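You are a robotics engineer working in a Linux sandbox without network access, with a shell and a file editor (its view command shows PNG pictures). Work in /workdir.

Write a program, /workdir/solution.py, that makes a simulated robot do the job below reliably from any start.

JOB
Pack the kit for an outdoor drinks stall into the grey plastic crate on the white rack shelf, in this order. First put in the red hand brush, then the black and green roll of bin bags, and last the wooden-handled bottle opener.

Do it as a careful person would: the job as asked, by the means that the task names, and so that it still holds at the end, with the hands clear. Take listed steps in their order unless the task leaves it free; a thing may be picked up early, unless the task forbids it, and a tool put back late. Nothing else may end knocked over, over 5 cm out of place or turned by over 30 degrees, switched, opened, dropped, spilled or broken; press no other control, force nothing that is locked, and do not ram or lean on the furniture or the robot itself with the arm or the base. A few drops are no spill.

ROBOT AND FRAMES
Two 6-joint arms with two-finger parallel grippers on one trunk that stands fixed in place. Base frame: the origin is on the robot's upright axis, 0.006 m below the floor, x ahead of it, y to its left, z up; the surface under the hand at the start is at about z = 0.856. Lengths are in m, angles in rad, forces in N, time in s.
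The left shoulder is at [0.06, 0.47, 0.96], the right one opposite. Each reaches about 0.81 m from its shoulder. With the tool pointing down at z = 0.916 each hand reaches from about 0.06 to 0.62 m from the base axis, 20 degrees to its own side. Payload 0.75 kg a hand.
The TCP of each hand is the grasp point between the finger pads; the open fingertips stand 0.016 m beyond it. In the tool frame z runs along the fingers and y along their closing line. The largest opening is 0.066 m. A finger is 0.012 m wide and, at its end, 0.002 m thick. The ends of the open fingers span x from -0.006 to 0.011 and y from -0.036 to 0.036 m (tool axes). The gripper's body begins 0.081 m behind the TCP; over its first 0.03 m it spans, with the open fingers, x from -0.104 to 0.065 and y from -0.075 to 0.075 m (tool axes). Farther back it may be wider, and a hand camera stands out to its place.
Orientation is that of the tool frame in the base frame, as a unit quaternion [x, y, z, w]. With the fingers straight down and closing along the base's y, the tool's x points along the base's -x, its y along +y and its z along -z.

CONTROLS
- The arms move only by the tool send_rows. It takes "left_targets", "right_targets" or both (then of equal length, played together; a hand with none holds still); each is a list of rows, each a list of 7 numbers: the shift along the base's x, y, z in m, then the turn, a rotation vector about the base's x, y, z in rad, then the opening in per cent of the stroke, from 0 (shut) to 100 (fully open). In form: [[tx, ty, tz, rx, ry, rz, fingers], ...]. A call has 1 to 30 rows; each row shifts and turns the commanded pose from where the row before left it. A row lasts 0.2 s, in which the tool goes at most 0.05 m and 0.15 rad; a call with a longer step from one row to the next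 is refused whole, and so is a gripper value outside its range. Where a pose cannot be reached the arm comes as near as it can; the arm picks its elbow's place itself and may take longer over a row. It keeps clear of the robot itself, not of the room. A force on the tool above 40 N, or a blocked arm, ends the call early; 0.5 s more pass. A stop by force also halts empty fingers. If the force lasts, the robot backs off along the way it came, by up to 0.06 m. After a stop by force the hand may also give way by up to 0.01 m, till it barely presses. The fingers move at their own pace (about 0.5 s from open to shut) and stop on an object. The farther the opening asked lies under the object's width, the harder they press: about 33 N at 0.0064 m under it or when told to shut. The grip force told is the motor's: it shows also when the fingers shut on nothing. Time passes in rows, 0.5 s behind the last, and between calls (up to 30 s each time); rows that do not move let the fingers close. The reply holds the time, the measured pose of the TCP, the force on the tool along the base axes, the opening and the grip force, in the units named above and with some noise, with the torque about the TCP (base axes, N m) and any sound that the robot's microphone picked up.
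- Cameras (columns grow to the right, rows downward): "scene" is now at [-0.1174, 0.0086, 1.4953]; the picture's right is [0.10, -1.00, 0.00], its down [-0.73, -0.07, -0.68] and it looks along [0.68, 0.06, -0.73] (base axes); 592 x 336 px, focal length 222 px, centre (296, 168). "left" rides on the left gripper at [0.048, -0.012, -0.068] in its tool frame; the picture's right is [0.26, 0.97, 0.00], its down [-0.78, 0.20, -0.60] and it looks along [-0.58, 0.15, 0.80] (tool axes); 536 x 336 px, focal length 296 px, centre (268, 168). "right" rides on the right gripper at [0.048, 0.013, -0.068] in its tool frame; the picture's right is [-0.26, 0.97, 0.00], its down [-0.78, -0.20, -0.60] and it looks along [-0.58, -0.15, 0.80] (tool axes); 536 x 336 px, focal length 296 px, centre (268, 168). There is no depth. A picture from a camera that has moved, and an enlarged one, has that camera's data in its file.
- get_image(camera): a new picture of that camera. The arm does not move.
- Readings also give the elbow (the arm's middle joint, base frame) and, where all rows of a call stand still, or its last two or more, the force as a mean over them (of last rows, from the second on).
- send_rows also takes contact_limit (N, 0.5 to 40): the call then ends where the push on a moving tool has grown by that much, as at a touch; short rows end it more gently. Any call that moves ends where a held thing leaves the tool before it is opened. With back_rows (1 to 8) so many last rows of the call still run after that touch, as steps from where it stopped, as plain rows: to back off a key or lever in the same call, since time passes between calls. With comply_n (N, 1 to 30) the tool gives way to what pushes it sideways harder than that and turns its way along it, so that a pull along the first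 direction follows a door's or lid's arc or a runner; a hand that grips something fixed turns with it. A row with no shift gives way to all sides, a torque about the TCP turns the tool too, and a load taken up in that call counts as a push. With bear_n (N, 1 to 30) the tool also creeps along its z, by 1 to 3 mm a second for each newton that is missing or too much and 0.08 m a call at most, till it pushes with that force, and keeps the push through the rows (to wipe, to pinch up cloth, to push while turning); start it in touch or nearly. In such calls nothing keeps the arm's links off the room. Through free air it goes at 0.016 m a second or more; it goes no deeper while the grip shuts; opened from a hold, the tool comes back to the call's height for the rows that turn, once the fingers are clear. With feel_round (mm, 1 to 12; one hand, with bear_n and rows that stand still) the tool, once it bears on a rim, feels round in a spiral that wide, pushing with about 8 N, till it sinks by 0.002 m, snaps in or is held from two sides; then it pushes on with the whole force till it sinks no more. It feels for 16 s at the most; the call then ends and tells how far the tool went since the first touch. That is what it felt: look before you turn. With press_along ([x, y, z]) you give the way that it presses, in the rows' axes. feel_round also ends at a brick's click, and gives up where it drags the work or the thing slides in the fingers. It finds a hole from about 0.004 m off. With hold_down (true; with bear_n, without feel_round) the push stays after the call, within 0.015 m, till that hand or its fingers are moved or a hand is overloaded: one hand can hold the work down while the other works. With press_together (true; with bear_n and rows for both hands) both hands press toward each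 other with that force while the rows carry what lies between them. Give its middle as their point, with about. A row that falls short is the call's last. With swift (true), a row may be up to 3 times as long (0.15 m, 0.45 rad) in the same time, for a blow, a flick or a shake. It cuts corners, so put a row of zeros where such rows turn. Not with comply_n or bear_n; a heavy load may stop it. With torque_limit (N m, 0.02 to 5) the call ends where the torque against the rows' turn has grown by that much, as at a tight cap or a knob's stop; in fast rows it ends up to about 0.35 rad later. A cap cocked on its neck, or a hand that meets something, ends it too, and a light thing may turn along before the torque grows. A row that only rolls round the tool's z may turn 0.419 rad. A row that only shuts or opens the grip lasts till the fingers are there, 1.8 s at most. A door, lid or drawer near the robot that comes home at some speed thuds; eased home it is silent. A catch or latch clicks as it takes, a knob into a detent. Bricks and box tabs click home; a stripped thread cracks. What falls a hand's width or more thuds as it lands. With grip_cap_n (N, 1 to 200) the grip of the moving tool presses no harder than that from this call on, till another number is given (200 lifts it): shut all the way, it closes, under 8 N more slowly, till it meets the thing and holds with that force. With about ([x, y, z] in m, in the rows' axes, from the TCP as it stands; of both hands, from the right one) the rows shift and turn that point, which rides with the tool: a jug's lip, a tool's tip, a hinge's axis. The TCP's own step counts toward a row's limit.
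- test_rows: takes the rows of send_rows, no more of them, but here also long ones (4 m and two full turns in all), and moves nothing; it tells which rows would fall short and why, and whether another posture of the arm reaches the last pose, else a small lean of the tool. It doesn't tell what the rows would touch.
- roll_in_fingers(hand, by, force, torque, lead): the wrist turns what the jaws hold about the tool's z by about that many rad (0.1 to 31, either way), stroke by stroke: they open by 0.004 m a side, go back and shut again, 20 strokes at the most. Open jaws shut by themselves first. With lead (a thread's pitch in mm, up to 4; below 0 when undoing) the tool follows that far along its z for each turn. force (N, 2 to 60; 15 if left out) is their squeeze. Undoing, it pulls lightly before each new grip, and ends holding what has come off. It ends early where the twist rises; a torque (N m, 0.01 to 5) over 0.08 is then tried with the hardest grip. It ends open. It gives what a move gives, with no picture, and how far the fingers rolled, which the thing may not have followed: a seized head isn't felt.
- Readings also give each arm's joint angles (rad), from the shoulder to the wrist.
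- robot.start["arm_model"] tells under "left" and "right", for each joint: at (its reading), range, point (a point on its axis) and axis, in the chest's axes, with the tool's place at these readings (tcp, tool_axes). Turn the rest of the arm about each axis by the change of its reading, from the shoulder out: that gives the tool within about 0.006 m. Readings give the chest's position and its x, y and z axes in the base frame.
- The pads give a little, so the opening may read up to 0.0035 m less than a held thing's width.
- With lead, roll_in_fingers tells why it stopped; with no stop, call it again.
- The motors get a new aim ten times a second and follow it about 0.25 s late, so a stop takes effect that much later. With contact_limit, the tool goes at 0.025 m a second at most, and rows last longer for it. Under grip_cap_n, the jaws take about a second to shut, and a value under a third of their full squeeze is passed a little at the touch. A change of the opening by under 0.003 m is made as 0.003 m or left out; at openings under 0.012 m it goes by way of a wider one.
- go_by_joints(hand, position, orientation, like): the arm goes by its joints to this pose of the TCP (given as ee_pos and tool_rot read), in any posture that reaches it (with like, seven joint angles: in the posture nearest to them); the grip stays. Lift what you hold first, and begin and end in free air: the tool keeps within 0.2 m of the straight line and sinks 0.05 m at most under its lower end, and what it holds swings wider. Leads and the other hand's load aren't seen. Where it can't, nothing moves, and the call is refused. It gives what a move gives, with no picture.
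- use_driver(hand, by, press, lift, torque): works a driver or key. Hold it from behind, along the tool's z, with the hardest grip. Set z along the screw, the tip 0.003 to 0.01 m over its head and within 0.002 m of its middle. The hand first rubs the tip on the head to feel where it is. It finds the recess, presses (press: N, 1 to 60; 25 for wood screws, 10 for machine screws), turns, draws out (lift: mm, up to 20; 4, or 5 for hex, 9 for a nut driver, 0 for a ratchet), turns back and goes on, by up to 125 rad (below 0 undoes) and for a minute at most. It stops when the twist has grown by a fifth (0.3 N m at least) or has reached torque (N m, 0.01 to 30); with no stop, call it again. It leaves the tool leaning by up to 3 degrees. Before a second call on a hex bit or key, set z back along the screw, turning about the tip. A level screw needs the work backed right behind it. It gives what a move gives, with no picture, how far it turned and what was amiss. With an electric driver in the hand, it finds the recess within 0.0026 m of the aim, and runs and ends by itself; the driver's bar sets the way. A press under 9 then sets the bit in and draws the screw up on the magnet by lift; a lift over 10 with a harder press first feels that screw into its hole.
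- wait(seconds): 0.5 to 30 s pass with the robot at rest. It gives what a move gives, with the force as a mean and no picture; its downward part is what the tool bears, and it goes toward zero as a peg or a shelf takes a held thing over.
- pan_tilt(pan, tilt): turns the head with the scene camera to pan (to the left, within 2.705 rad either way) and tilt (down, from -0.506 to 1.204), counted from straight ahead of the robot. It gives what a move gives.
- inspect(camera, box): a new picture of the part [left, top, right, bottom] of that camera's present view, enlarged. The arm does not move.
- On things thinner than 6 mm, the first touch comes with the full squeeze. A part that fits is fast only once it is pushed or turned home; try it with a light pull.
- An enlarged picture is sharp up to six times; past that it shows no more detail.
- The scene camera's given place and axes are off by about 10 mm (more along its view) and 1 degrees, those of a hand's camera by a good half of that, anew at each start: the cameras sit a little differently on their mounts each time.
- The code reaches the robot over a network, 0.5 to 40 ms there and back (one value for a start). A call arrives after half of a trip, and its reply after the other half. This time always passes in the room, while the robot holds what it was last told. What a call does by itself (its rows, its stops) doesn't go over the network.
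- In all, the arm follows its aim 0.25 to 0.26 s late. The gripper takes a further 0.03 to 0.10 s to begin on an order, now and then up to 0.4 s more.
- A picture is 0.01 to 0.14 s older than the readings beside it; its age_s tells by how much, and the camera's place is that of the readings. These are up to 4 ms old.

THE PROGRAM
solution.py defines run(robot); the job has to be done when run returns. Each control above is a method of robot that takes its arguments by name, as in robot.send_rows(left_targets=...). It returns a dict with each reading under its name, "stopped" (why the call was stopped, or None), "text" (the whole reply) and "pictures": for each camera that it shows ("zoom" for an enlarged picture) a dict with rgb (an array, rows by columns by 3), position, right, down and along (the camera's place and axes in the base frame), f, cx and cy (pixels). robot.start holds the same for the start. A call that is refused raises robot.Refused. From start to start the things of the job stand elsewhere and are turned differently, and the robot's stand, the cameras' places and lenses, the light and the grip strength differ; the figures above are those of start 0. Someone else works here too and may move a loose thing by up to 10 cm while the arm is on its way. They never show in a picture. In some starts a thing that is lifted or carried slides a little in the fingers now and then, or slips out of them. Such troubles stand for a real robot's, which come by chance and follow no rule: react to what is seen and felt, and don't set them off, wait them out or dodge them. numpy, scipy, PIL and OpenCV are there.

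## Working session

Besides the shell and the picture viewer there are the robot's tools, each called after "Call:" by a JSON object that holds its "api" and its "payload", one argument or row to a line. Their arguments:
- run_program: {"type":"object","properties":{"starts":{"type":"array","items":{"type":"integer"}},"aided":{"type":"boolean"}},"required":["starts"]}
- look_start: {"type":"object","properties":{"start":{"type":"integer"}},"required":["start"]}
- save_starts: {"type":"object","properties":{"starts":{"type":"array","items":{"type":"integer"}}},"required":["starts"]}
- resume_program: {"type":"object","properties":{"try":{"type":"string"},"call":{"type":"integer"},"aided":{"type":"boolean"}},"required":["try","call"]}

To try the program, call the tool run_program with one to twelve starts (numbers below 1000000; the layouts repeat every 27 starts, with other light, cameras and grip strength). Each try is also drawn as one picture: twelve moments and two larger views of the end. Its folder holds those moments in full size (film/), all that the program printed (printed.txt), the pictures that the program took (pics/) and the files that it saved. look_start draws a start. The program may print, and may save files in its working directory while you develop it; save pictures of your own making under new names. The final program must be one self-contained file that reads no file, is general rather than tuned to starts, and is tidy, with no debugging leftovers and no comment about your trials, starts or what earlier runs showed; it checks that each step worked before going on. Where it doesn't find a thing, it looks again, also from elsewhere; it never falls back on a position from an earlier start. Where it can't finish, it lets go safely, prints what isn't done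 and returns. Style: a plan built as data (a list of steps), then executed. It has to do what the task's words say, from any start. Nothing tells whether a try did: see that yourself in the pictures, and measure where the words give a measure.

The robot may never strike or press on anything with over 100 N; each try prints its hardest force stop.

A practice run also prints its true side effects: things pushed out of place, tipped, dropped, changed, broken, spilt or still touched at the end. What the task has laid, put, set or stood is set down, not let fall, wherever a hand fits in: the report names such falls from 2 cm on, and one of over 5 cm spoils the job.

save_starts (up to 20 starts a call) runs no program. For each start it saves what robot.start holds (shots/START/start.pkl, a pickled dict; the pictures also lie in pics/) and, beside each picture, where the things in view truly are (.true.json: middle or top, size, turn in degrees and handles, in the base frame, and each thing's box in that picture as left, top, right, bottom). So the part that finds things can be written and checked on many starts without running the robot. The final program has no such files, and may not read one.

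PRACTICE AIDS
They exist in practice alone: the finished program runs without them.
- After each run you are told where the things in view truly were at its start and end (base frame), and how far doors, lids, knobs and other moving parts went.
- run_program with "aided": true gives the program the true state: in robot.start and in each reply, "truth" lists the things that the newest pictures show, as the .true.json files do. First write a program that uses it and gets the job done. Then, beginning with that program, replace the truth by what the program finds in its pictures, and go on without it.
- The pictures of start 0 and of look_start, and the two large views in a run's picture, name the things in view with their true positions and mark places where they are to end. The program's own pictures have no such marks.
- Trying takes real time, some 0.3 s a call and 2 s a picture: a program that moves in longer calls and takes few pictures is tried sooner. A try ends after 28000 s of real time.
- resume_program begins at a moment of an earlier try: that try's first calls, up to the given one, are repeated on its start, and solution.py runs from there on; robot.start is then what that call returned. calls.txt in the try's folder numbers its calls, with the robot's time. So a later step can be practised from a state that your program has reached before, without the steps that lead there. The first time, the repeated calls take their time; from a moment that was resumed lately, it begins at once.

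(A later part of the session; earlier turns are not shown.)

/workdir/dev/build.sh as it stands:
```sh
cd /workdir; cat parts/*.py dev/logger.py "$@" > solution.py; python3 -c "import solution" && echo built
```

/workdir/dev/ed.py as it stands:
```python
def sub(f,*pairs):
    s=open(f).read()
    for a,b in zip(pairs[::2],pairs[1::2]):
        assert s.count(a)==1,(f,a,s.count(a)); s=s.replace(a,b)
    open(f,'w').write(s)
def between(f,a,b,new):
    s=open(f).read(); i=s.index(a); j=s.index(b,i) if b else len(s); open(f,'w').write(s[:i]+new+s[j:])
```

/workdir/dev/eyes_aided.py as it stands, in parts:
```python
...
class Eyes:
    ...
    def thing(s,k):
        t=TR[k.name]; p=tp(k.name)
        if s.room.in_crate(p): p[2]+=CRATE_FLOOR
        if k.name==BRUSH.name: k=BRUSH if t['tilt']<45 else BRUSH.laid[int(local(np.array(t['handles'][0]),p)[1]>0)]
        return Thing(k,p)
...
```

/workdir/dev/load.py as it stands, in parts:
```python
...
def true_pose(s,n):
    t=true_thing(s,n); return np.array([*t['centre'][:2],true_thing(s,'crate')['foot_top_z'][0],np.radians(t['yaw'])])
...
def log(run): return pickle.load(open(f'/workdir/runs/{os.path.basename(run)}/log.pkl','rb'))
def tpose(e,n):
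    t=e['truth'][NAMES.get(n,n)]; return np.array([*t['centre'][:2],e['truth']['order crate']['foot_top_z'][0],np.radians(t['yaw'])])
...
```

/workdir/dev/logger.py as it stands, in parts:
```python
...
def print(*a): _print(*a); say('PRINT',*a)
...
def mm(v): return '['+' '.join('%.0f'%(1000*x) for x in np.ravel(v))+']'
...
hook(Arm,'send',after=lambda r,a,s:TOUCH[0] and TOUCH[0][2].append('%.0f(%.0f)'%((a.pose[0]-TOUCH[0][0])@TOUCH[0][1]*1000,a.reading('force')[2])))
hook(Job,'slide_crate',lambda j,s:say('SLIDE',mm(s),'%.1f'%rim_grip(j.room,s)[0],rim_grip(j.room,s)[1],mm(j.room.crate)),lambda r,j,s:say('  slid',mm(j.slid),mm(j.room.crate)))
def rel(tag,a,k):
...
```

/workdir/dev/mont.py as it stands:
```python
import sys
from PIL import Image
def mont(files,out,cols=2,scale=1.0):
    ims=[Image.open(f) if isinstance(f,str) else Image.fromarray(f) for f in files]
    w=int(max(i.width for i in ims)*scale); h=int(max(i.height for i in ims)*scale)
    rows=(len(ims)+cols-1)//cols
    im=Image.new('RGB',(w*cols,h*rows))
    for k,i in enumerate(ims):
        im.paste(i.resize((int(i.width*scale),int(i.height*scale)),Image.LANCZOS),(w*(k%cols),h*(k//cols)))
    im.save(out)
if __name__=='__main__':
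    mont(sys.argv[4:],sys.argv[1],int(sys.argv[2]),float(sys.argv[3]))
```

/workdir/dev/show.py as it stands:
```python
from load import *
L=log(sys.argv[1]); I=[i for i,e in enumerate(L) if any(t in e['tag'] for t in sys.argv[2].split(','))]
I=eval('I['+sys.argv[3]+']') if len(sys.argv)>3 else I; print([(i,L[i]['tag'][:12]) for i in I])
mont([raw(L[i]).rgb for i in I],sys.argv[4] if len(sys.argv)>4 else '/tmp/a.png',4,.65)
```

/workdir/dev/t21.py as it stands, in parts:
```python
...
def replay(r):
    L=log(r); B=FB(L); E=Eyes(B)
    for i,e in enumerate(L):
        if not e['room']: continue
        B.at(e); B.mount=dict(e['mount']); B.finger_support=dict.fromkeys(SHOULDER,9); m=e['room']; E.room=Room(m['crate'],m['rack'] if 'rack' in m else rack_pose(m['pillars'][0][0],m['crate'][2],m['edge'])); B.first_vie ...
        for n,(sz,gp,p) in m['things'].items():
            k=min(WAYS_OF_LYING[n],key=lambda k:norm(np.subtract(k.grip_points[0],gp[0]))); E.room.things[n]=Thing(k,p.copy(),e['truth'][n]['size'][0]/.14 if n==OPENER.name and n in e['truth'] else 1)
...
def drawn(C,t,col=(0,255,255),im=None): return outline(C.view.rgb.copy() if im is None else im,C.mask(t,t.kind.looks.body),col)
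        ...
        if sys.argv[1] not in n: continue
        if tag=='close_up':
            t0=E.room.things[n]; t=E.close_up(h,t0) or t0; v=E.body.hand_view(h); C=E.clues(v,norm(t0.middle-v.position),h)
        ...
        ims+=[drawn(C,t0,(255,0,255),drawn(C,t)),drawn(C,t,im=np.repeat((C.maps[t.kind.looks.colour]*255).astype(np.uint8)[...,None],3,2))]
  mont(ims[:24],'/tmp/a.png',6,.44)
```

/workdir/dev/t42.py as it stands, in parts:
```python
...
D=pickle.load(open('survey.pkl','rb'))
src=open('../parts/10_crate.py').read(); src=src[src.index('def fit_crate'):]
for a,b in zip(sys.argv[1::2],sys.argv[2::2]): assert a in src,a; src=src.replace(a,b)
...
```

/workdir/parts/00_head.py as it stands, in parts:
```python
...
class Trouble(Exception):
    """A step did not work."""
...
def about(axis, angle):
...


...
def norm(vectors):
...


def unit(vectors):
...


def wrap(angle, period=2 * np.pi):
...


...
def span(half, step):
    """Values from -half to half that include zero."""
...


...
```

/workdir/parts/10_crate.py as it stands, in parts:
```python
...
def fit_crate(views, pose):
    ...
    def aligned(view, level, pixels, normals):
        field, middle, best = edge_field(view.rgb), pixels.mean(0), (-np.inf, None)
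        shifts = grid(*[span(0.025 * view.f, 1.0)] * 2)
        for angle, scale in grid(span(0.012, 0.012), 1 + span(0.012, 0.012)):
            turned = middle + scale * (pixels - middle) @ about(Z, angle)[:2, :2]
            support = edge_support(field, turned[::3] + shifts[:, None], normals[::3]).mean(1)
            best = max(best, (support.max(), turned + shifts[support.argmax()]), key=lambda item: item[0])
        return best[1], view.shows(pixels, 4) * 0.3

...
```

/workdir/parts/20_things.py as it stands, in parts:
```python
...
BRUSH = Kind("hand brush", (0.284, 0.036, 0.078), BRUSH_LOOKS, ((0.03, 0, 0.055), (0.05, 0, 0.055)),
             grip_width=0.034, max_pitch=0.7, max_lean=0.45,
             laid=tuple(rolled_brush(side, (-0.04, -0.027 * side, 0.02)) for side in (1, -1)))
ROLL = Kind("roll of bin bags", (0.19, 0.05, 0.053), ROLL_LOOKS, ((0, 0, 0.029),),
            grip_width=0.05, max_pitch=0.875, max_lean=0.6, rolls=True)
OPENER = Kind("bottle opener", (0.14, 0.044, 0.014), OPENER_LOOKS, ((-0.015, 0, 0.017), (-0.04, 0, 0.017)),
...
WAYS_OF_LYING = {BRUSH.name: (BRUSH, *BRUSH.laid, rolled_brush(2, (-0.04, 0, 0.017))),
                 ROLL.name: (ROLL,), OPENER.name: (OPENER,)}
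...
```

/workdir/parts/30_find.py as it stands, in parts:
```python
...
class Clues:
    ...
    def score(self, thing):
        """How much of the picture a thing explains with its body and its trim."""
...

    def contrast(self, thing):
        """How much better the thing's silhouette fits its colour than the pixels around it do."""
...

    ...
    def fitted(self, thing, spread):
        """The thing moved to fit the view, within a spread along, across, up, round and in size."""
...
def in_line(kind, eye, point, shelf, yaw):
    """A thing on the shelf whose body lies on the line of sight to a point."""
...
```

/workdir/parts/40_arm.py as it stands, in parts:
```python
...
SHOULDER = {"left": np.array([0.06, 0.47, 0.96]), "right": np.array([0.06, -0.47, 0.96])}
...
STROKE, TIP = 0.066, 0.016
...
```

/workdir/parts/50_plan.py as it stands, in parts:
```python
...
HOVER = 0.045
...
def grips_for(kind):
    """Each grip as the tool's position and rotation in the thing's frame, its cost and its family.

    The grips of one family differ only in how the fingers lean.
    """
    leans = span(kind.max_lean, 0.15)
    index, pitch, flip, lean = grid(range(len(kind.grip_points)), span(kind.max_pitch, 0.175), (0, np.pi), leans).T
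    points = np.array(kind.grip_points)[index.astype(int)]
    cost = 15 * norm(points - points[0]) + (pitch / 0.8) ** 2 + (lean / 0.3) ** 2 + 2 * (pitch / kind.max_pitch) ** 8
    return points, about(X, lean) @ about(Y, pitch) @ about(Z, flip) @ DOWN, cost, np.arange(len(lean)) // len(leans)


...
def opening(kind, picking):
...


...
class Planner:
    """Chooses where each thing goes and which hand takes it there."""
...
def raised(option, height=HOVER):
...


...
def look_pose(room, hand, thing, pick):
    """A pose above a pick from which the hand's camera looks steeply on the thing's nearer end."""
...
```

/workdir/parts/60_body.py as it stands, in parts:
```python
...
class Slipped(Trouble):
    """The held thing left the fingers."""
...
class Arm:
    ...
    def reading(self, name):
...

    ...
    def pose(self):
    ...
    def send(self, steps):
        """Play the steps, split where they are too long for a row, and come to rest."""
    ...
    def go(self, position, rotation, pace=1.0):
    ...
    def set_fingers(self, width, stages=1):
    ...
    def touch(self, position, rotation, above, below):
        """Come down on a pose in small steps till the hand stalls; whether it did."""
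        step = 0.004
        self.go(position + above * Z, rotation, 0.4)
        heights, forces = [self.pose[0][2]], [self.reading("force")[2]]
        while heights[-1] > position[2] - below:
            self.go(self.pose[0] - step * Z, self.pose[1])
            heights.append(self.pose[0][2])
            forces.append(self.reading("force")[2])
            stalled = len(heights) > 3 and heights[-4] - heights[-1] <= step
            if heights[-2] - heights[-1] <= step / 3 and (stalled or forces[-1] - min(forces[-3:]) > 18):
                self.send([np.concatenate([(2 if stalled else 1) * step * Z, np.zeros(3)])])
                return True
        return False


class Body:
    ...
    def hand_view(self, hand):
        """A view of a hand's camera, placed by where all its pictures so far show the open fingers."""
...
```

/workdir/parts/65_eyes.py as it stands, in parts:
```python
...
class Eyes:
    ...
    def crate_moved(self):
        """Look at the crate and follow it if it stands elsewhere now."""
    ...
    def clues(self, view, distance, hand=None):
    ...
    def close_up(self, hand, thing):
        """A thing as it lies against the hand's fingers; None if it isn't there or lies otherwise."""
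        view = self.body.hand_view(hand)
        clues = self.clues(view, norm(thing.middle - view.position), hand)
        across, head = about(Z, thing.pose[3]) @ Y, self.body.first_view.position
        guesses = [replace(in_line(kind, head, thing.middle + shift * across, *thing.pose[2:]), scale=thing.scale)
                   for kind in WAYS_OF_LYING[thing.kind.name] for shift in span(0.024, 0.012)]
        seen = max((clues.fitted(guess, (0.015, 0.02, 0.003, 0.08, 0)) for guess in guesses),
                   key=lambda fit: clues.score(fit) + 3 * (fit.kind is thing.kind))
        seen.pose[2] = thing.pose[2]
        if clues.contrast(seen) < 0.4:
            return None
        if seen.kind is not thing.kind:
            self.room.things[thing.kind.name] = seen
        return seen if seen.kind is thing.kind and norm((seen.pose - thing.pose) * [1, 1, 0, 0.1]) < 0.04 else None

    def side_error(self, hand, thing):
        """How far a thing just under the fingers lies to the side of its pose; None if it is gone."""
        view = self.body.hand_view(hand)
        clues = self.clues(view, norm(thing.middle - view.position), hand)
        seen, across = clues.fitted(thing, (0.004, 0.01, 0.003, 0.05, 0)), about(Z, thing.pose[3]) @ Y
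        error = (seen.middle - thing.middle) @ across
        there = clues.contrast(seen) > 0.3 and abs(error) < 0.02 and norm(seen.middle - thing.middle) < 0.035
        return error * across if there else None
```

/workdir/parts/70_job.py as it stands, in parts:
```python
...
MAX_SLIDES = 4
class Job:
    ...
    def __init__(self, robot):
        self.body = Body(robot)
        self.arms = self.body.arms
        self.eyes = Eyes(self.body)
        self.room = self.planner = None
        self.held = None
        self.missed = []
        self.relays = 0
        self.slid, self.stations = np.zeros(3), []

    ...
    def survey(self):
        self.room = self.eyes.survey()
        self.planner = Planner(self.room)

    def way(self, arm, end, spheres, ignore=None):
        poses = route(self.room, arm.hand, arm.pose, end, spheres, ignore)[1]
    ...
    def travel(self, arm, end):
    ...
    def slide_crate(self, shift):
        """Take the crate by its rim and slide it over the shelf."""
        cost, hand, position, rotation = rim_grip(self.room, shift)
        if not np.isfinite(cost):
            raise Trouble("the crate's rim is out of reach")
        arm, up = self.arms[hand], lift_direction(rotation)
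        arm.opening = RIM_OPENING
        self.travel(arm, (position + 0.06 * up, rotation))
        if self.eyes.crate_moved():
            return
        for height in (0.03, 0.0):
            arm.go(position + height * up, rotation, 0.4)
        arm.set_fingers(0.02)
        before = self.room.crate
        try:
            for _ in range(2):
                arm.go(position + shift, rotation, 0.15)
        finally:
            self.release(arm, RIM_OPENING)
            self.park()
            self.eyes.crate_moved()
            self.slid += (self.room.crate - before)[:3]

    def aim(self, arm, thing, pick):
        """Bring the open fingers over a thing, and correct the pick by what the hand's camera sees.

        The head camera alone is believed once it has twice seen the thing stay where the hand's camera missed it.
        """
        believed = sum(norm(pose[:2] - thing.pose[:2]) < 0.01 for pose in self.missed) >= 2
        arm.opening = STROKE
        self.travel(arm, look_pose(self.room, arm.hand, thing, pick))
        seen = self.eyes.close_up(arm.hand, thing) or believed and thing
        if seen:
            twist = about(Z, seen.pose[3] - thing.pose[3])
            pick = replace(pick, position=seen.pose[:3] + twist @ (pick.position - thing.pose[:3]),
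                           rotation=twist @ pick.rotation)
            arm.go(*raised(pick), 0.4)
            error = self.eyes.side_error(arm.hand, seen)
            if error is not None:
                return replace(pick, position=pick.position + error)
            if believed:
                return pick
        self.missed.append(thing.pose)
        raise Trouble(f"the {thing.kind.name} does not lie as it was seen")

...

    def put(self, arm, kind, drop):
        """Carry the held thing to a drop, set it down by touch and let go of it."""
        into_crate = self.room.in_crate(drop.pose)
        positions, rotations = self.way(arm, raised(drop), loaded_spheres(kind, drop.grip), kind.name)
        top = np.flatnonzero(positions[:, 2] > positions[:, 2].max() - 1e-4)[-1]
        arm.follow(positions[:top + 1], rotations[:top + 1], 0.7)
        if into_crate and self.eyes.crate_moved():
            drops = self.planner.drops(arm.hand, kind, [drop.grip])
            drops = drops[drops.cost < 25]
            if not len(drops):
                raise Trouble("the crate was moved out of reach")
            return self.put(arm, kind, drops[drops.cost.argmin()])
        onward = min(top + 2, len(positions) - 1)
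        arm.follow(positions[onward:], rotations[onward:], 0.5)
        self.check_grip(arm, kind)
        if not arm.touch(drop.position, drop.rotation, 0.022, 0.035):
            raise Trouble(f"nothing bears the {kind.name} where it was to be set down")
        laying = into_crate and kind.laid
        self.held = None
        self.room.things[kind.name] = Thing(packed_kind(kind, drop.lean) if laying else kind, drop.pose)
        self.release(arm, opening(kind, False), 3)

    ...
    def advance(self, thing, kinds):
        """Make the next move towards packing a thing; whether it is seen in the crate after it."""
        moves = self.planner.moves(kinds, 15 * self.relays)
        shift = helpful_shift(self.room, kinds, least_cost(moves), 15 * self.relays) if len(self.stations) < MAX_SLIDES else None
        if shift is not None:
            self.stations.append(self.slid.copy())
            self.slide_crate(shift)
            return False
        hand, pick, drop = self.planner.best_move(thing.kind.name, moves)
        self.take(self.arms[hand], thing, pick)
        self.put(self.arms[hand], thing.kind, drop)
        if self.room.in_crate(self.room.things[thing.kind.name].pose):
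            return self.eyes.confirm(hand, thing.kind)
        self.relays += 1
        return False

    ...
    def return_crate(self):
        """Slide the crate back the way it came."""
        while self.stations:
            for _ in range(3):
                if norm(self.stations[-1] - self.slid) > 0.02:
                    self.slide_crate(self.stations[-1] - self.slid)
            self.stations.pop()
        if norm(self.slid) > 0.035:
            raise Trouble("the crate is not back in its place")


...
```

```bash
cd /workdir; python3 - <<'E'
import sys; sys.path.insert(0,'dev')
from ed import *
sub('parts/10_crate.py','span(0.025 * view.f, 1.0)','span(0.045 * view.f, 1.0)','1 + span(0.012, 0.012)','1 + span(0.024, 0.012)')
E
cd dev; cat t3.py; export OMP_NUM_THREADS=1 OPENBLAS_NUM_THREADS=1; python3 - <<'E'
from load import *
for n in ('roll','brush','opener'):
    o=[]
    for s in range(27):
        p=true_pose(s,n); h=min(SHOULDER,key=lambda h:norm(p[:2]-SHOULDER[h][:2])); d=p[:2]-SHOULDER[h][:2]
        o.append('%d:%.0f/%.0f'%(s,100*norm(d),abs(np.degrees(wrap(p[3]-np.arctan2(d[1],d[0]),np.pi)))))
    print(n,' '.join(o))
E
```

```text
from load import *
SL=os.environ.get("SL")
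def true_room(s):
    room=Room(true_pose(s,'crate'),None)
    for n,k in (('brush',BRUSH),('roll',ROLL),('opener',OPENER)): room.things[k.name]=Thing(k,true_pose(s,n))
    cur=true_thing(s,'right curtain') or dict(axis=[1.,0],centre=[.6,.58]); ax=unit(np.array(cur['axis'][:2])); lat=np.array([-ax[1],ax[0]])
    post=np.array(cur['centre'][:2])+0.03*ax-0.133*lat
    room.rack=rack_pose(post,room.shelf,ax); return room
def run(a):
    s,_,seed=str(a).partition('-'); s=int(s); room=true_room(s); pl=Planner(room); out=[]; order=[BRUSH,ROLL,OPENER]; t0=time.time()
    rng=np.random.default_rng([s,int(seed or 0)])
    for i,k in enumerate(order):
      if seed:
        th=room.things[k.name]; b=thing_spheres(k)
        for _ in range(99):
            p=th.pose+[*about(Z,rng.uniform(0,6.3))@X*rng.uniform(.05,.1),rng.uniform(-.3,.3)]
            if room.gap(placed(b[:,:3],p),b[:,3],k.name)>.025 and room.behind_edge(p)>.04 and -local(p[:3],room.rack)[1]>.17: th.pose=p; break
      rc=0
      for it in range(5):
        mv=pl.moves(order[i:],rc); c=least_cost(mv); sh=helpful_shift(room,order[i:],c,rc) if SL else None
        if sh is not None: out.append('c%.0f S'%c+mm(sh[:2])); room.move_crate(room.crate+[*sh,0]); continue
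        if not mv: out.append(k.name+' NONE'+mm(room.things.pop(k.name).pose)); break
        h,p,d=pl.best_move(k.name,mv); rc+=15
        sp=loaded_spheres(k,p.grip); path=route(room,h,raised(p),raised(d),sp,k.name)[1]
        g=room.gap(*arm_spheres(h,*path,sp),k.name).min()
        gd=room.gap(*arm_spheres(h,d.position,d.rotation,hand_spheres(opening(k,False))),k.name); gp=room.gap(*arm_spheres(h,p.position,p.rotation,hand_spheres(opening(k,True))),k.name)
        inc=room.in_crate(d.pose); R=grips_for(k)[1][p.grip]
        out.append(f"{k.name.split()[-1][:2]} {h[0]}{'>' if inc else '~'} c{c:.0f} p{np.degrees(np.arcsin(R[0,2])):.0f} l{abs(np.degrees(np.arcsin(R[2,1]))):.0f}/{np.degrees(d.lean):.0f} g{min(gp,g,gd)*1000:.0f}"+('' if inc else f" e{room.behind_edge(d.pose)*1000:.0f}@{abs(np.degrees(wrap(d.pose[3],np.pi))):.0f}"))
        room.things[k.name]=Thing(packed_kind(k,d.lean) if inc else k,d.pose)
        if inc: break
    print(a,' | '.join(out),f'{time.time()-t0:.0f}s',flush=True)
if __name__=='__main__':
    from multiprocessing import Pool
    with Pool(2) as P: P.map(run,sys.argv[1:] or range(27),1)
roll 0:53/30 1:43/81 2:46/39 3:53/80 4:39/83 5:41/67 6:45/68 7:63/60 8:49/55 9:52/21 10:29/69 11:53/21 12:42/39 13:55/33 14:38/87 15:42/75 16:36/9 17:57/15 18:46/72 19:65/71 20:42/23 21:32/80 22:56/10 23:42/65 24:52/64 25:51/3 26:36/35
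brush 0:36/12 1:29/7 2:36/10 3:35/77 4:38/24 5:37/28 6:39/53 7:39/36 8:33/1 9:40/71 10:47/50 11:33/54 12:44/60 13:36/13 14:41/46 15:37/36 16:38/60 17:43/14 18:37/20 19:42/8 20:40/40 21:40/34 22:38/33 23:36/27 24:33/23 25:37/22 26:33/25
opener 0:52/64 1:33/24 2:38/0 3:49/89 4:44/40 5:34/51 6:46/29 7:44/73 8:38/20 9:37/63 10:43/17 11:48/6 12:48/47 13:46/15 14:44/35 15:39/49 16:44/15 17:39/33 18:45/66 19:51/24 20:33/67 21:46/6 22:48/30 23:45/16 24:50/34 25:35/46 26:45/5
```

```bash
cd /workdir/dev; export OMP_NUM_THREADS=1 OPENBLAS_NUM_THREADS=1; cat > t43.py <<'E'
from t21 import *
ims=[]
for r in sys.argv[1:]:
    done=set()
    for E,e,tag,n,h in replay(r):
        if tag=='close_up' and n not in done:
            t0=E.room.things[n]
            if E.close_up(h,t0) or e['truth'] and norm(tpose(e,n)[:2]-t0.pose[:2])>.03: continue
            done.add(n); v=E.body.hand_view(h); C=E.clues(v,norm(t0.middle-v.position),h)
            across, head = about(Z, t0.pose[3]) @ Y, E.body.first_view.position
            gs=[replace(in_line(kind, head, t0.middle + shift * across, *t0.pose[2:]), scale=t0.scale) for kind in WAYS_OF_LYING[n] for shift in span(0.024, 0.012)]
            t=max((C.fitted(g, (0.015, 0.02, 0.003, 0.08, 0)) for g in gs),key=lambda fit: C.score(fit) + 3 * (fit.kind is t0.kind))
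            print(r[-3:],n,WAYS_OF_LYING[n].index(t.kind),'%.2f'%C.contrast(t),mm(t.pose-t0.pose))
            ims+=[drawn(C,t0,(255,0,255),drawn(C,t)),drawn(C,t,im=np.repeat((C.maps[t.kind.looks.colour]*255).astype(np.uint8)[...,None],3,2))]
mont(ims[:24],'/tmp/a.png',4,.65)
E
python3 t43.py 015_start123 015_start124
```

```text
123 bottle opener 0 0.39 [-1 -1 -3 17]
124 hand brush 3 0.82 [16 36 0 38]
```

View /tmp/a.png

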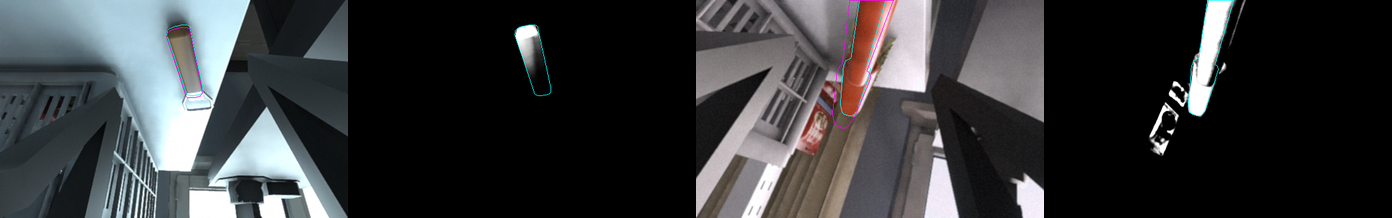

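```bash
cd /workdir/dev; export OMP_NUM_THREADS=1 OPENBLAS_NUM_THREADS=1; cat mkset.py t23.py t24.py; cat > t44.py <<'E'
from t21 import *
for r in sys.argv[1:]:
    for E,e,tag,n,h in replay(r):
        if tag=='close_up' and n==BRUSH.name:
            t0=E.room.things[n]; v=E.body.hand_view(h); C=E.clues(v,norm(t0.middle-v.position),h)
            across, head = about(Z, t0.pose[3]) @ Y, E.body.first_view.position
            s=[max(C.score(C.fitted(replace(in_line(kind, head, t0.middle + shift * across, *t0.pose[2:]), scale=t0.scale),(0.015, 0.02, 0.003, 0.08, 0))) for shift in span(0.024, 0.012)) for kind in WAYS_OF_LYING[n]]
            print(r[-3:],'%.0f/%.0f'%(s[0],max(s[1:])),end='; ')
E
python3 t44.py ../runs/01[45]*
```

```text
# collect zooms and hand views with truth into one small set
from t18 import *
S=[]
for r in sorted(glob.glob('runs/01[1-9]*')+glob.glob('runs/0[2-9]*')):
    if not os.path.exists(r+'/log.pkl'): continue
    L=log(r); B=FB(L)
    for a,e in zip(L,L[1:]):
        B.at(e); tag,_,n=e['tag'].partition(' '); h=list(e['pics'])[0]
        if not e['truth'] or not n or e['truth'][n]['foot_top_z'][0]<.8 or n not in e['seen']: continue
        p=tpose(e,n); sc=e['truth'][n]['size'][0]/.14 if n==OPENER.name else 1; cr=tpose(e,'crate')
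        if Room(cr).in_crate(p): continue
        d=dict(run=r[5:],n=n,pose=p,sc=sc,crate=cr,tilt=e['truth'][n]['tilt'],head=raw(L[0]).position)
        if (tag=='locate' and a['tag']==e['tag'] and r<'runs/013') or tag=='examined':
            v=B.look_at(0)
            if norm(v.project(p[:3])-v.size/2)<.2*v.size.min(): S.append(dict(d,tag='zoom',view=vars(v),fingers=[]))
        elif tag in('close_up','side_error') and norm(p[:2]-e['room']['things'][n][2][:2])<.025:
            v=B.hand_view(h); S.append(dict(d,tag=tag,view=vars(v),fingers=list(finger_shapes(h,*B.arms[h].pose)),tool=B.arms[h].pose))
pickle.dump(S,open('dev/set.pkl','wb'))
import collections; print(collections.Counter((s['tag'],s['n']) for s in S))
# evaluate head zoom fits on the set; args: name, then substitutions a=>b
from t13 import *
S=pickle.load(open('dev/set.pkl','rb'))
def variant(subs):
    src=open('parts/30_find.py').read()
    for s in subs.split(';;'):
        if s: a,b=s.split('=>'); assert a in src,a; src=src.replace(a,b)
    exec(src,globals())
def clu(s):
    v=View(**s['view']); return Clues(v,norm(s['pose'][:3]-v.position),[crate_hull(s['crate'],.004)]+s['fingers'])
def drawn(C,t,col=(0,255,255),im=None): return outline(C.view.rgb.copy() if im is None else im,C.mask(t,t.kind.looks.body),col)
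def gray(C,c): return np.repeat((C.maps[c]*255).astype(np.uint8)[...,None],3,2)
if __name__=='__main__':
  for subs in sys.argv[2:]:
    variant(subs); E=[]; ims=[]
    for s in S:
        if s['tag']!='zoom' or sys.argv[1] not in s['n']: continue
        k=K[s['n']]; C=clu(s); g=Thing(k,s['pose']+[.004,-.004,0,.04]); t=C.thing_at(k,s['pose'][2],g.middle,g.pose[3])
        E.append([*local(t.pose[:3],s['pose'])[:2]*1000,np.degrees(wrap(t.pose[3]-s['pose'][3],np.pi)),C.contrast(t),C.marked_share(t)]); ims.append([drawn(C,t),drawn(C,t,im=gray(C,k.looks.colour))])
    E=np.array(E); print(subs[:110],'\n  rms',np.sqrt((E[:,:3]**2).mean(0)).round(1),'max',abs(E[:,:3]).max(0).round(1),'contrast',np.sort(E[:,3])[[0,1,2,len(E)//2]].round(2),'mark',E[:,4].min().round(2))
  mont(sum([ims[i] for i in list(np.argsort(-norm(E[:,:3]))[:6])+list(np.argsort(E[:,3])[:3])],[]),'/tmp/a.png',6,.4)
from t23 import *
import t23
for subs in sys.argv[2:]:
    variant(subs); E=[]; ims=[]; seen=set()
    for s in S:
        if s['tag']=='zoom' or sys.argv[1] not in s['n']: continue
        key=(s['run'],s['tag'],tuple(s['pose'].round(2)))
        if key in seen: continue
        seen.add(key)
        k=K[s['n']]; C=clu(s); g=Thing(k,s['pose'],s['sc']); ac=about(Z,g.pose[3])@Y
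        t=max((C.fitted(replace(g,pose=g.pose+[*ac*d,0]),(.008,.02,.003,.08,0)) for d in span(.024,.012)),key=C.score)
        E.append([*local(t.pose[:3],s['pose'])*1000,np.degrees(wrap(t.pose[3]-s['pose'][3],np.pi)),C.contrast(t)]); ims.append([drawn(C,t),drawn(C,t,im=gray(C,k.looks.colour))])
    E=np.array(E); print(subs[:110],len(E),'\n  mean',E.mean(0).round(1),'rms',np.sqrt((E[:,:4]**2).mean(0)).round(1),'max',abs(E[:,:4]).max(0).round(1),'contrast',np.sort(E[:,4])[[0,1,2,3,len(E)//2]].round(2))
mont(sum([ims[i] for i in list(np.argsort(E[:,4])[:6])+list(np.argsort(-norm(E[:,:3]))[:3])],[]),os.environ.get('O','/tmp/a.png'),6,.45)
108 24/16; 109 24/14; 110 23/13; 111 14/12; 112 22/10; 113 23/12; 114 6/5; 115 21/13; 116 23/14; 117 12/5; 118 12/8; 119 15/8; 120 24/11; 121 21/13; 122 24/12; 123 18/10; 124 5/9; 124 5/9; 124 5/9; 126 22/16; 127 21/13; 128 28/10; 129 22/13; 130 23/13; 131 16/9; 
```

```bash
cd /workdir; export OMP_NUM_THREADS=1 OPENBLAS_NUM_THREADS=1; head -5 dev/t13.py; sed -i 's/Room(cr)\./Room(cr,None)./' dev/mkset.py; python3 dev/mkset.py; V='palest = logs.min(2)=>palest = logs.min(2) * (view.rgb.max(2) < 250)'; (for n in opener brush; do python3 dev/t24.py $n '' "$V"; done) > /tmp/o1 & (python3 dev/t24.py roll '' "$V"; for n in opener brush roll; do python3 dev/t23.py $n '' "$V"; done) > /tmp/o2; wait; cat /tmp/o1 /tmp/o2 | grep -v '^palest\|^ [0-9]* $\|^ $'
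```

```text
from load import *
K={k.name:k for k in (BRUSH,ROLL,OPENER)}
def cratebox(c): return [placed(grid((-1,1),(-1,1),(0,1))*[*CRATE_OUTER+.004,CRATE_HEIGHT+.004],c)]
def outline(im,m,col):
    cv2.drawContours(im,cv2.findContours(m,cv2.RETR_EXTERNAL,cv2.CHAIN_APPROX_NONE)[0],-1,col,1); return im
Counter({('zoom', 'roll of bin bags'): 125, ('zoom', 'bottle opener'): 98, ('close_up', 'roll of bin bags'): 73, ('close_up', 'bottle opener'): 69, ('zoom', 'hand brush'): 58, ('close_up', 'hand brush'): 53, ('side_error', 'roll of bin bags'): 44, ('side_error', 'bottle opener'): 42, ('side_error', 'hand brush'): 25})
  mean [-0.   0.7  0.4  0.7  0.9] rms [6.3 5.1 1.8 2.4] max [15.2 14.2  4.7  6.6] contrast [0.38 0.57 0.63 0.67 0.97]
  mean [-0.   0.7  0.4  0.7  0.9] rms [6.3 5.1 1.8 2.4] max [15.2 14.2  4.7  6.6] contrast [0.44 0.57 0.67 0.69 0.97]
  mean [-0.  -1.2 -1.8  0.3  0.9] rms [7.8 4.8 4.9 2.3] max [19.7 14.8 15.4  5. ] contrast [0.56 0.58 0.67 0.68 0.95]
  mean [-0.1 -1.3 -1.7  0.4  0.9] rms [7.9 4.8 4.9 2.3] max [19.7 14.8 15.4  5. ] contrast [0.52 0.58 0.67 0.67 0.95]
  mean [-0.8  1.  -2.6  0.4  0.8] rms [8.7 7.4 4.  2.9] max [27.6 25.6  9.6  8. ] contrast [0.47 0.47 0.5  0.51 0.78]
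  mean [-0.7  0.9 -2.6  0.4  0.8] rms [8.8 7.3 4.  2.9] max [27.6 25.6  9.6  8. ] contrast [0.46 0.47 0.5  0.51 0.78]
  rms [4.4 3.4 0.8] max [20.4 15.9  1.8] contrast [0.87 0.87 0.87 0.97] mark 0.87
  rms [4.4 3.4 0.8] max [21.  15.8  1.8] contrast [0.87 0.87 0.87 0.97] mark 0.87
  rms [2.3 4.3 0.5] max [ 5.3 15.8  1.1] contrast [0.76 0.77 0.78 0.85] mark 0.88
  rms [2.4 4.3 0.5] max [ 5.3 15.8  1.3] contrast [0.76 0.77 0.78 0.85] mark 0.87
  rms [3.7 5.  1.3] max [14.4 17.   3.4] contrast [0.65 0.65 0.69 0.87] mark 0.12
  rms [3.6 5.  1.3] max [14.4 17.4  3.4] contrast [0.64 0.65 0.67 0.87] mark 0.12
```

```bash
cd /workdir; grep -A8 't=212' runs/015_start128/out.txt | cut -c1-220; grep -A4 't=242' runs/015_start128/out.txt | cut -c1-220;  grep -A5 't=147' runs/015_start126/out.txt | cut -c1-220; echo; for r in runs/01[45]*; do grep -A3 'bottle opener.*cost' $r/out.txt | grep touch | sed 's/ err.*//' | awk '{printf "%s %s %s s%s; ", $(NF-4),$(NF-3),$(NF-2),$NF}'; done
```

```text
t=212 bottle opener right relay cost 0/11 pitch -10 lean 0.00 0.00 exp [-17 0 7] from [296 -246 848 1928] to [320 -60 848 2356]
  eye C[-4 5]0
  eye S2
  touch 16(8) 12(7) 8(7) 4(7) 0(8) 0(21) -0(34) -0(22) str 0.345 err [0 1 -0]
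  STOPPED t=232 stopped in row 1 (right hand): the force on the tool passed its limit  [('[298 -265 864]', '0.344', array([ 1. , -0.9, -1.6]))]
PRINT Looking again: stopped in row 1 (right hand): the force on the tool passed its limit at 58 N (the readings are from after the stop); the commanded pose is now the measured one
   down rel [-20 0 8] tilt 0 foot [0] w [34]
  eye L[2 1]-1
t=242 bottle opener right relay cost 0/11 pitch -10 lean 0.00 0.00 exp [-17 0 7] from [290 -247 848 1945] to [320 -60 848 2356]
t=242 bottle opener right relay cost 0/11 pitch -10 lean 0.00 0.00 exp [-17 0 7] from [290 -247 848 1945] to [320 -60 848 2356]
  eye C[-4 4]-0
  eye S1
  touch 16(6) 12(6) 8(7) 4(7) -0(8) -0(23) -0(32) -0(10) str 0.341 err [-1 3 -0]
   lifted rel [-17 -1 7] tilt 1 foot [43] w [19]
t=147 bottle opener right relay cost 0/14 pitch 0 lean 0.00 0.00 exp [15 -0 10] from [277 -72 855 5411] to [320 0 855 393]
  eye C[7 -1]1
  eye S0
  touch 17(5) 13(6) 9(6) 5(6) 1(6) -3(6) -7(6) -11(6) -12(12) -12(19) -12(24) -12(11) str 0.458 err [0 0 -12]
PRINT Looking again: the bottle opener is not in the fingers
   down rel [78 -13 10] tilt 0 foot [0] w [0]

1(13) 1(17) 1(5) s0.557; 1(17) 1(19) 1(12) s0.556; 4(12) 4(18) 3(6) s0.555; -8(19) -8(30) -8(12) s0.358; -7(12) -7(17) -7(8) s0.544; -0(21) -1(31) -0(17) s0.309; 2(15) 2(20) 2(7) s0.471; 1(18) 1(20) 1(11) s0.512; -1(12) -2(19) -2(9) s0.547; -2(14) -2(25) -2(15) s0.351; 6(15) 6(19) 6(10) s0.578; -6(14) -6(17) -6(8) s0.569; -5(14) -6(20) -6(8) s0.555; -6(15) -6(18) -6(9) s0.567; 2(22) 2(29) 2(11) s0.341; -5(20) -6(26) -5(13) s0.411; -3(13) -3(17) -3(1) s0.566; -8(15) -8(22) -8(12) s0.430; -9(12) -9(18) -9(8) s0.557; -5(18) -5(23) -5(13) s0.520; 2(16) 2(19) 2(5) s0.569; 1(16) 1(20) 1(10) s0.578; -0(17) -0(19) -0(9) s0.555; -1(16) -1(20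) -1(3) s0.577; 0(17) 0(26) 0(15) s0.315; 2(20) 2(26) 2(12) s0.404; 2(16) 2(18) 2(7) s0.547; -12(19) -12(24) -12(11) s0.458; -12(22) -12(29) -12(12) s0.440; -14(11) -14(14) -14(5) s0.549; 0(21) -0(34) -0(22) s0.345; -0(23) -0(32) -0(10) s0.341; -2(15) -2(16) -1(2) s0.540; -2(14) -2(17) -2(4) s0.548; -1(17) -1(23) -1(11) s0.469; -2(16) -2(16) -2(3) s0.552; 6(20) 6(24) 6(11) s0.385; 
```

```bash
cd /workdir/dev; export OMP_NUM_THREADS=1; python3 - <<'E'
from load import *
L=log('015_start126'); last=None
for i,e in enumerate(L):
    t=e['truth']['bottle opener']; s=(mm(t['centre']),t['yaw'],t['tilt'])
    if s!=last or 'opener' in e['tag'] and 150<e['now']['t']<170: print(i,e['tag'][:25],'%.0f'%e['now']['t'],*s,mm(e['now']['right_ee_pos']))
    last=s
E
awk '$0~/ 1(6[5-9]|7[0-9])\./' ../runs/015_start126/calls.txt | cut -c1-200 | tail -8; python3 show.py 015_start126 "close_up bottle,side_error bottle" :4
```

```text
0 survey  7 [262 -72 850] -51.0 0 [217 -482 1156]
25 close_up bottle opener 156 [262 -72 850] -51.0 0 [285 -86 945]
26 side_error bottle opener 158 [262 -72 850] -51.0 0 [256 -67 918]
27 crate_moved  185 [311 -121 850] -50.0 0 [222 -480 1154]
32 crate_moved  253 [315 3 850] 21.0 0 [220 -478 1155]
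37 crate_moved  295 [547 100 1084] -151.0 24 [220 -478 1155]
38 confirm bottle opener 321 [552 100 862] -146.0 0 [220 -478 1155]
99 169.6 s send_rows
100 170.7 s send_rows
101 171.8 s send_rows
102 172.9 s send_rows
103 174.0 s send_rows
104 174.0 s inspect
105 176.0 s send_rows
106 178.7 s send_rows
[(25, 'close_up bot'), (26, 'side_error b'), (30, 'close_up bot'), (31, 'side_error b')]
```

View /tmp/a.png

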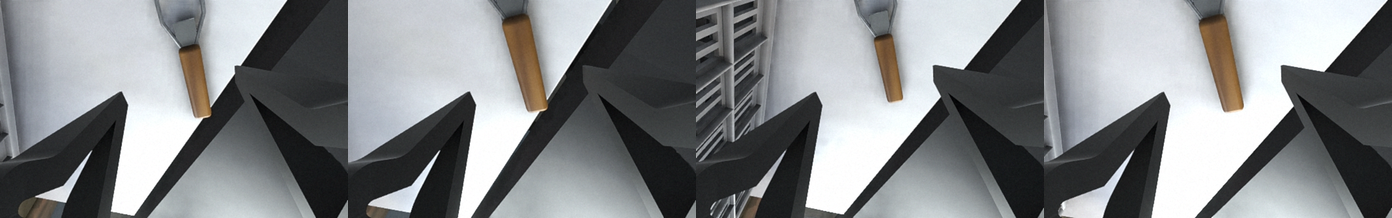

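```bash
cd /workdir; python3 - <<'E'
import sys; sys.path.insert(0,'dev')
from ed import *
sub('parts/30_find.py','palest = logs.min(2)','palest = logs.min(2) * (view.rgb.max(2) < 250)')
sub('parts/65_eyes.py','clues.score(fit) + 3 * (fit.kind','clues.score(fit) + 6 * (fit.kind',
'''        there = clues.contrast(seen) > 0.3 and abs(error) < 0.02 and norm(seen.middle - thing.middle) < 0.035
''','''        slid = norm(clues.fitted(thing, (0.03, 0.01, 0.003, 0.05, 0)).middle - thing.middle)
        there = clues.contrast(seen) > 0.3 and abs(error) < 0.02 and slid < 0.042
''')
sub('parts/20_things.py','max_lean=0.6, rolls=True','max_lean=1.05, rolls=True')
sub('parts/50_plan.py','''    cost = 15 * norm(points - points[0]) + (pitch / 0.8) ** 2 + (lean / 0.3) ** 2 + 2 * (pitch / kind.max_pitch) ** 8
''','''    cost = (15 * norm(points - points[0]) + (pitch / 0.8) ** 2 + 2 * (pitch / kind.max_pitch) ** 8
            + (lean / 0.3) ** 2 + 15 * (np.abs(lean) > 0.7))
''')
sub('parts/60_body.py','''                self.send([np.concatenate([(2 if stalled else 1) * step * Z, np.zeros(3)])])
''','''                pressed = np.sum(step + np.diff(heights[-4:]))
                self.send([np.concatenate([(pressed - 0.001) * Z, np.zeros(3)])])
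''')
between('parts/70_job.py','    def aim(self','    def put(self','''    def doubt(self, thing):
        """Give up a pick at which the hand's camera misses the thing, unless the head has twice seen it stay there."""
        if sum(norm(pose[:2] - thing.pose[:2]) < 0.01 for pose in self.missed) < 2:
            self.missed.append(thing.pose)
            raise Trouble(f"the {thing.kind.name} does not lie as it was seen")

    def aim(self, arm, thing, pick):
        """Bring the open fingers over a thing; the thing and the pick as the hand's camera sees them."""
        arm.opening = STROKE
        self.travel(arm, look_pose(self.room, arm.hand, thing, pick))
        seen = self.eyes.close_up(arm.hand, thing)
        if seen is None:
            self.doubt(thing)
            seen = thing
        twist = about(Z, seen.pose[3] - thing.pose[3])
        pick = replace(pick, position=seen.pose[:3] + twist @ (pick.position - thing.pose[:3]),
                       rotation=twist @ pick.rotation)
        arm.go(*raised(pick), 0.4)
        error = self.eyes.side_error(arm.hand, seen)
        if error is None:
            self.doubt(thing)
            return seen, pick
        return replace(seen, pose=seen.pose + [*error, 0]), replace(pick, position=pick.position + error)

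    @staticmethod
    def straddle(arm, kind, pick):
        """Lower the open fingers around a thing; one that ends near the shelf feels for it beside the thing."""
        arm.opening = opening(kind, True)
        arm.go(*raised(pick, HOVER - 0.005), 0.4)
        closing = pick.rotation[:, 1] * np.copysign(1, pick.rotation[2, 1])
        lower_tip, across = TIP * pick.rotation[:, 2] - arm.opening / 2 * closing, unit(closing * [1, 1, 0])
        if pick.position[2] + lower_tip[2] > pick.pose[2] + 0.007:
            for height in (0.02, 0.0):
                arm.go(*raised(pick, height), 0.4)
            return
        overhang = max(0, kind.grip_width / 2 + lower_tip @ across)
        if not arm.touch(pick.position - overhang * across, pick.rotation, 0.016, 0.025):
            raise Trouble(f"the fingers found no shelf beside the {kind.name}")
        if overhang > 0.003:
            arm.go(np.append(pick.position[:2], arm.pose[0][2]), pick.rotation, 0.2)

    @staticmethod
    def check_grip(arm, kind, least_share=0.55):
        if not least_share * kind.grip_width < arm.reading("width") < kind.grip_width + 0.012:
            raise Slipped(f"the {kind.name} is not in the fingers")

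    def take(self, arm, thing, pick):
        kind, (seen, pick) = thing.kind, self.aim(arm, thing, pick)
        self.straddle(arm, kind, pick)
        if arm.opening > STROKE - 0.003 and self.eyes.side_error(arm.hand, seen) is None:
            print("WOULD DOUBT")
        arm.set_fingers(0)
        self.check_grip(arm, kind, 0.75)
        self.held = (arm, kind, pick)
        arm.go(*raised(pick), 0.25)
        self.check_grip(arm, kind)

''')
sub('parts/70_job.py','self.slid, self.stations = np.zeros(3), []','self.stations = []',
'''        self.planner = Planner(self.room)
''','''        self.planner = Planner(self.room)
        self.stations = [self.room.crate[:3]]
''','''        before = self.room.crate
''','','''            self.slid += (self.room.crate - before)[:3]
''','','self.stations.append(self.slid.copy())','self.stations.append(self.room.crate[:3])','len(self.stations) < MAX_SLIDES','len(self.stations) <= MAX_SLIDES')
between('parts/70_job.py','        while self.stations:','\n\nPLAN','''        for station in self.stations[::-1]:
            for _ in range(3):
                if norm(station - self.room.crate[:3]) > 0.025:
                    self.slide_crate(station - self.room.crate[:3])
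        del self.stations[1:]
        if norm(self.stations[0] - self.room.crate[:3]) > 0.04:
            raise Trouble("the crate is not back in its place")
''')
sub('parts/70_job.py','''        """Slide the crate back the way it came."""
''','''        """Slide the crate back the way it came if it has left its place."""
        self.eyes.crate_moved()
''')
sub('dev/logger.py',"mm(j.slid),","")
E
sh dev/build.sh; grep -n "inspect\|get_image" runs/015_start127/calls.txt | awk '$2>100 && $2<135' | head -12; cd dev; export OMP_NUM_THREADS=1 OPENBLAS_NUM_THREADS=1; SL=1 python3 t3.py 19 7 19-1 19-2 19-3 7-1 7-2 7-3
```

```text
built
53:53 105.8 s inspect
54:54 108.4 s inspect
55:55 108.7 s inspect
57:57 134.1 s get_image
7 br l> c37 p-30 l26/-43 g16 | ba r~ c26 p40 l9/0 g22 e79@68 | ba l> c14 p20 l17/-9 g18 | op r~ c8 p20 l0/0 g32 e80@22 | op l> c8 p10 l0/-17 g3 14s
19 br l> c56 p-10 l9/-43 g15 | ba r~ c52 p20 l26/0 g32 e81@68 | ba l> c37 p-20 l9/-17 g8 | op r~ c22 p20 l0/0 g49 e59@68 | op l> c12 p-10 l9/17 g10 46s
19-1 br l> c58 p-10 l17/-49 g18 | ba r~ c52 p20 l17/0 g34 e59@45 | ba l> c37 p-20 l0/-26 g9 | op r~ c22 p20 l0/0 g35 e59@68 | op l> c12 p-10 l9/17 g10 43s
19-2 br l> c57 p-10 l17/-49 g18 | ba r~ c51 p10 l17/0 g41 e59@45 | ba l> c37 p-20 l0/-26 g9 | op r~ c22 p20 l0/0 g45 e59@68 | op l> c12 p-10 l9/17 g10 40s
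19-3 br l> c57 p-10 l9/-43 g15 | ba r~ c90 p10 l43/0 g43 e81@68 | ba l> c37 p-20 l9/-17 g8 | op r~ c16 p20 l0/0 g41 e59@68 | op l> c12 p-10 l9/17 g10 41s
7-1 br l> c37 p-30 l26/-43 g17 | ba r~ c30 p30 l26/0 g34 e76@68 | ba l> c14 p20 l17/-9 g18 | op r~ c16 p-10 l0/0 g31 e77@45 | op l> c8 p10 l0/-17 g3 12s
7-3 br l> c33 p30 l9/32 g14 | ba r~ c26 p30 l26/0 g35 e76@68 | ba l> c10 p20 l17/-9 g18 | op l> c6 p0 l9/-17 g13 13s
7-2 br l> c34 p-30 l9/-32 g16 | ba r~ c28 p40 l17/0 g35 e79@68 | ba l> c14 p20 l17/-9 g18 | op r~ c16 p20 l0/0 g32 e80@22 | op l> c8 p10 l0/-17 g3 13s
```

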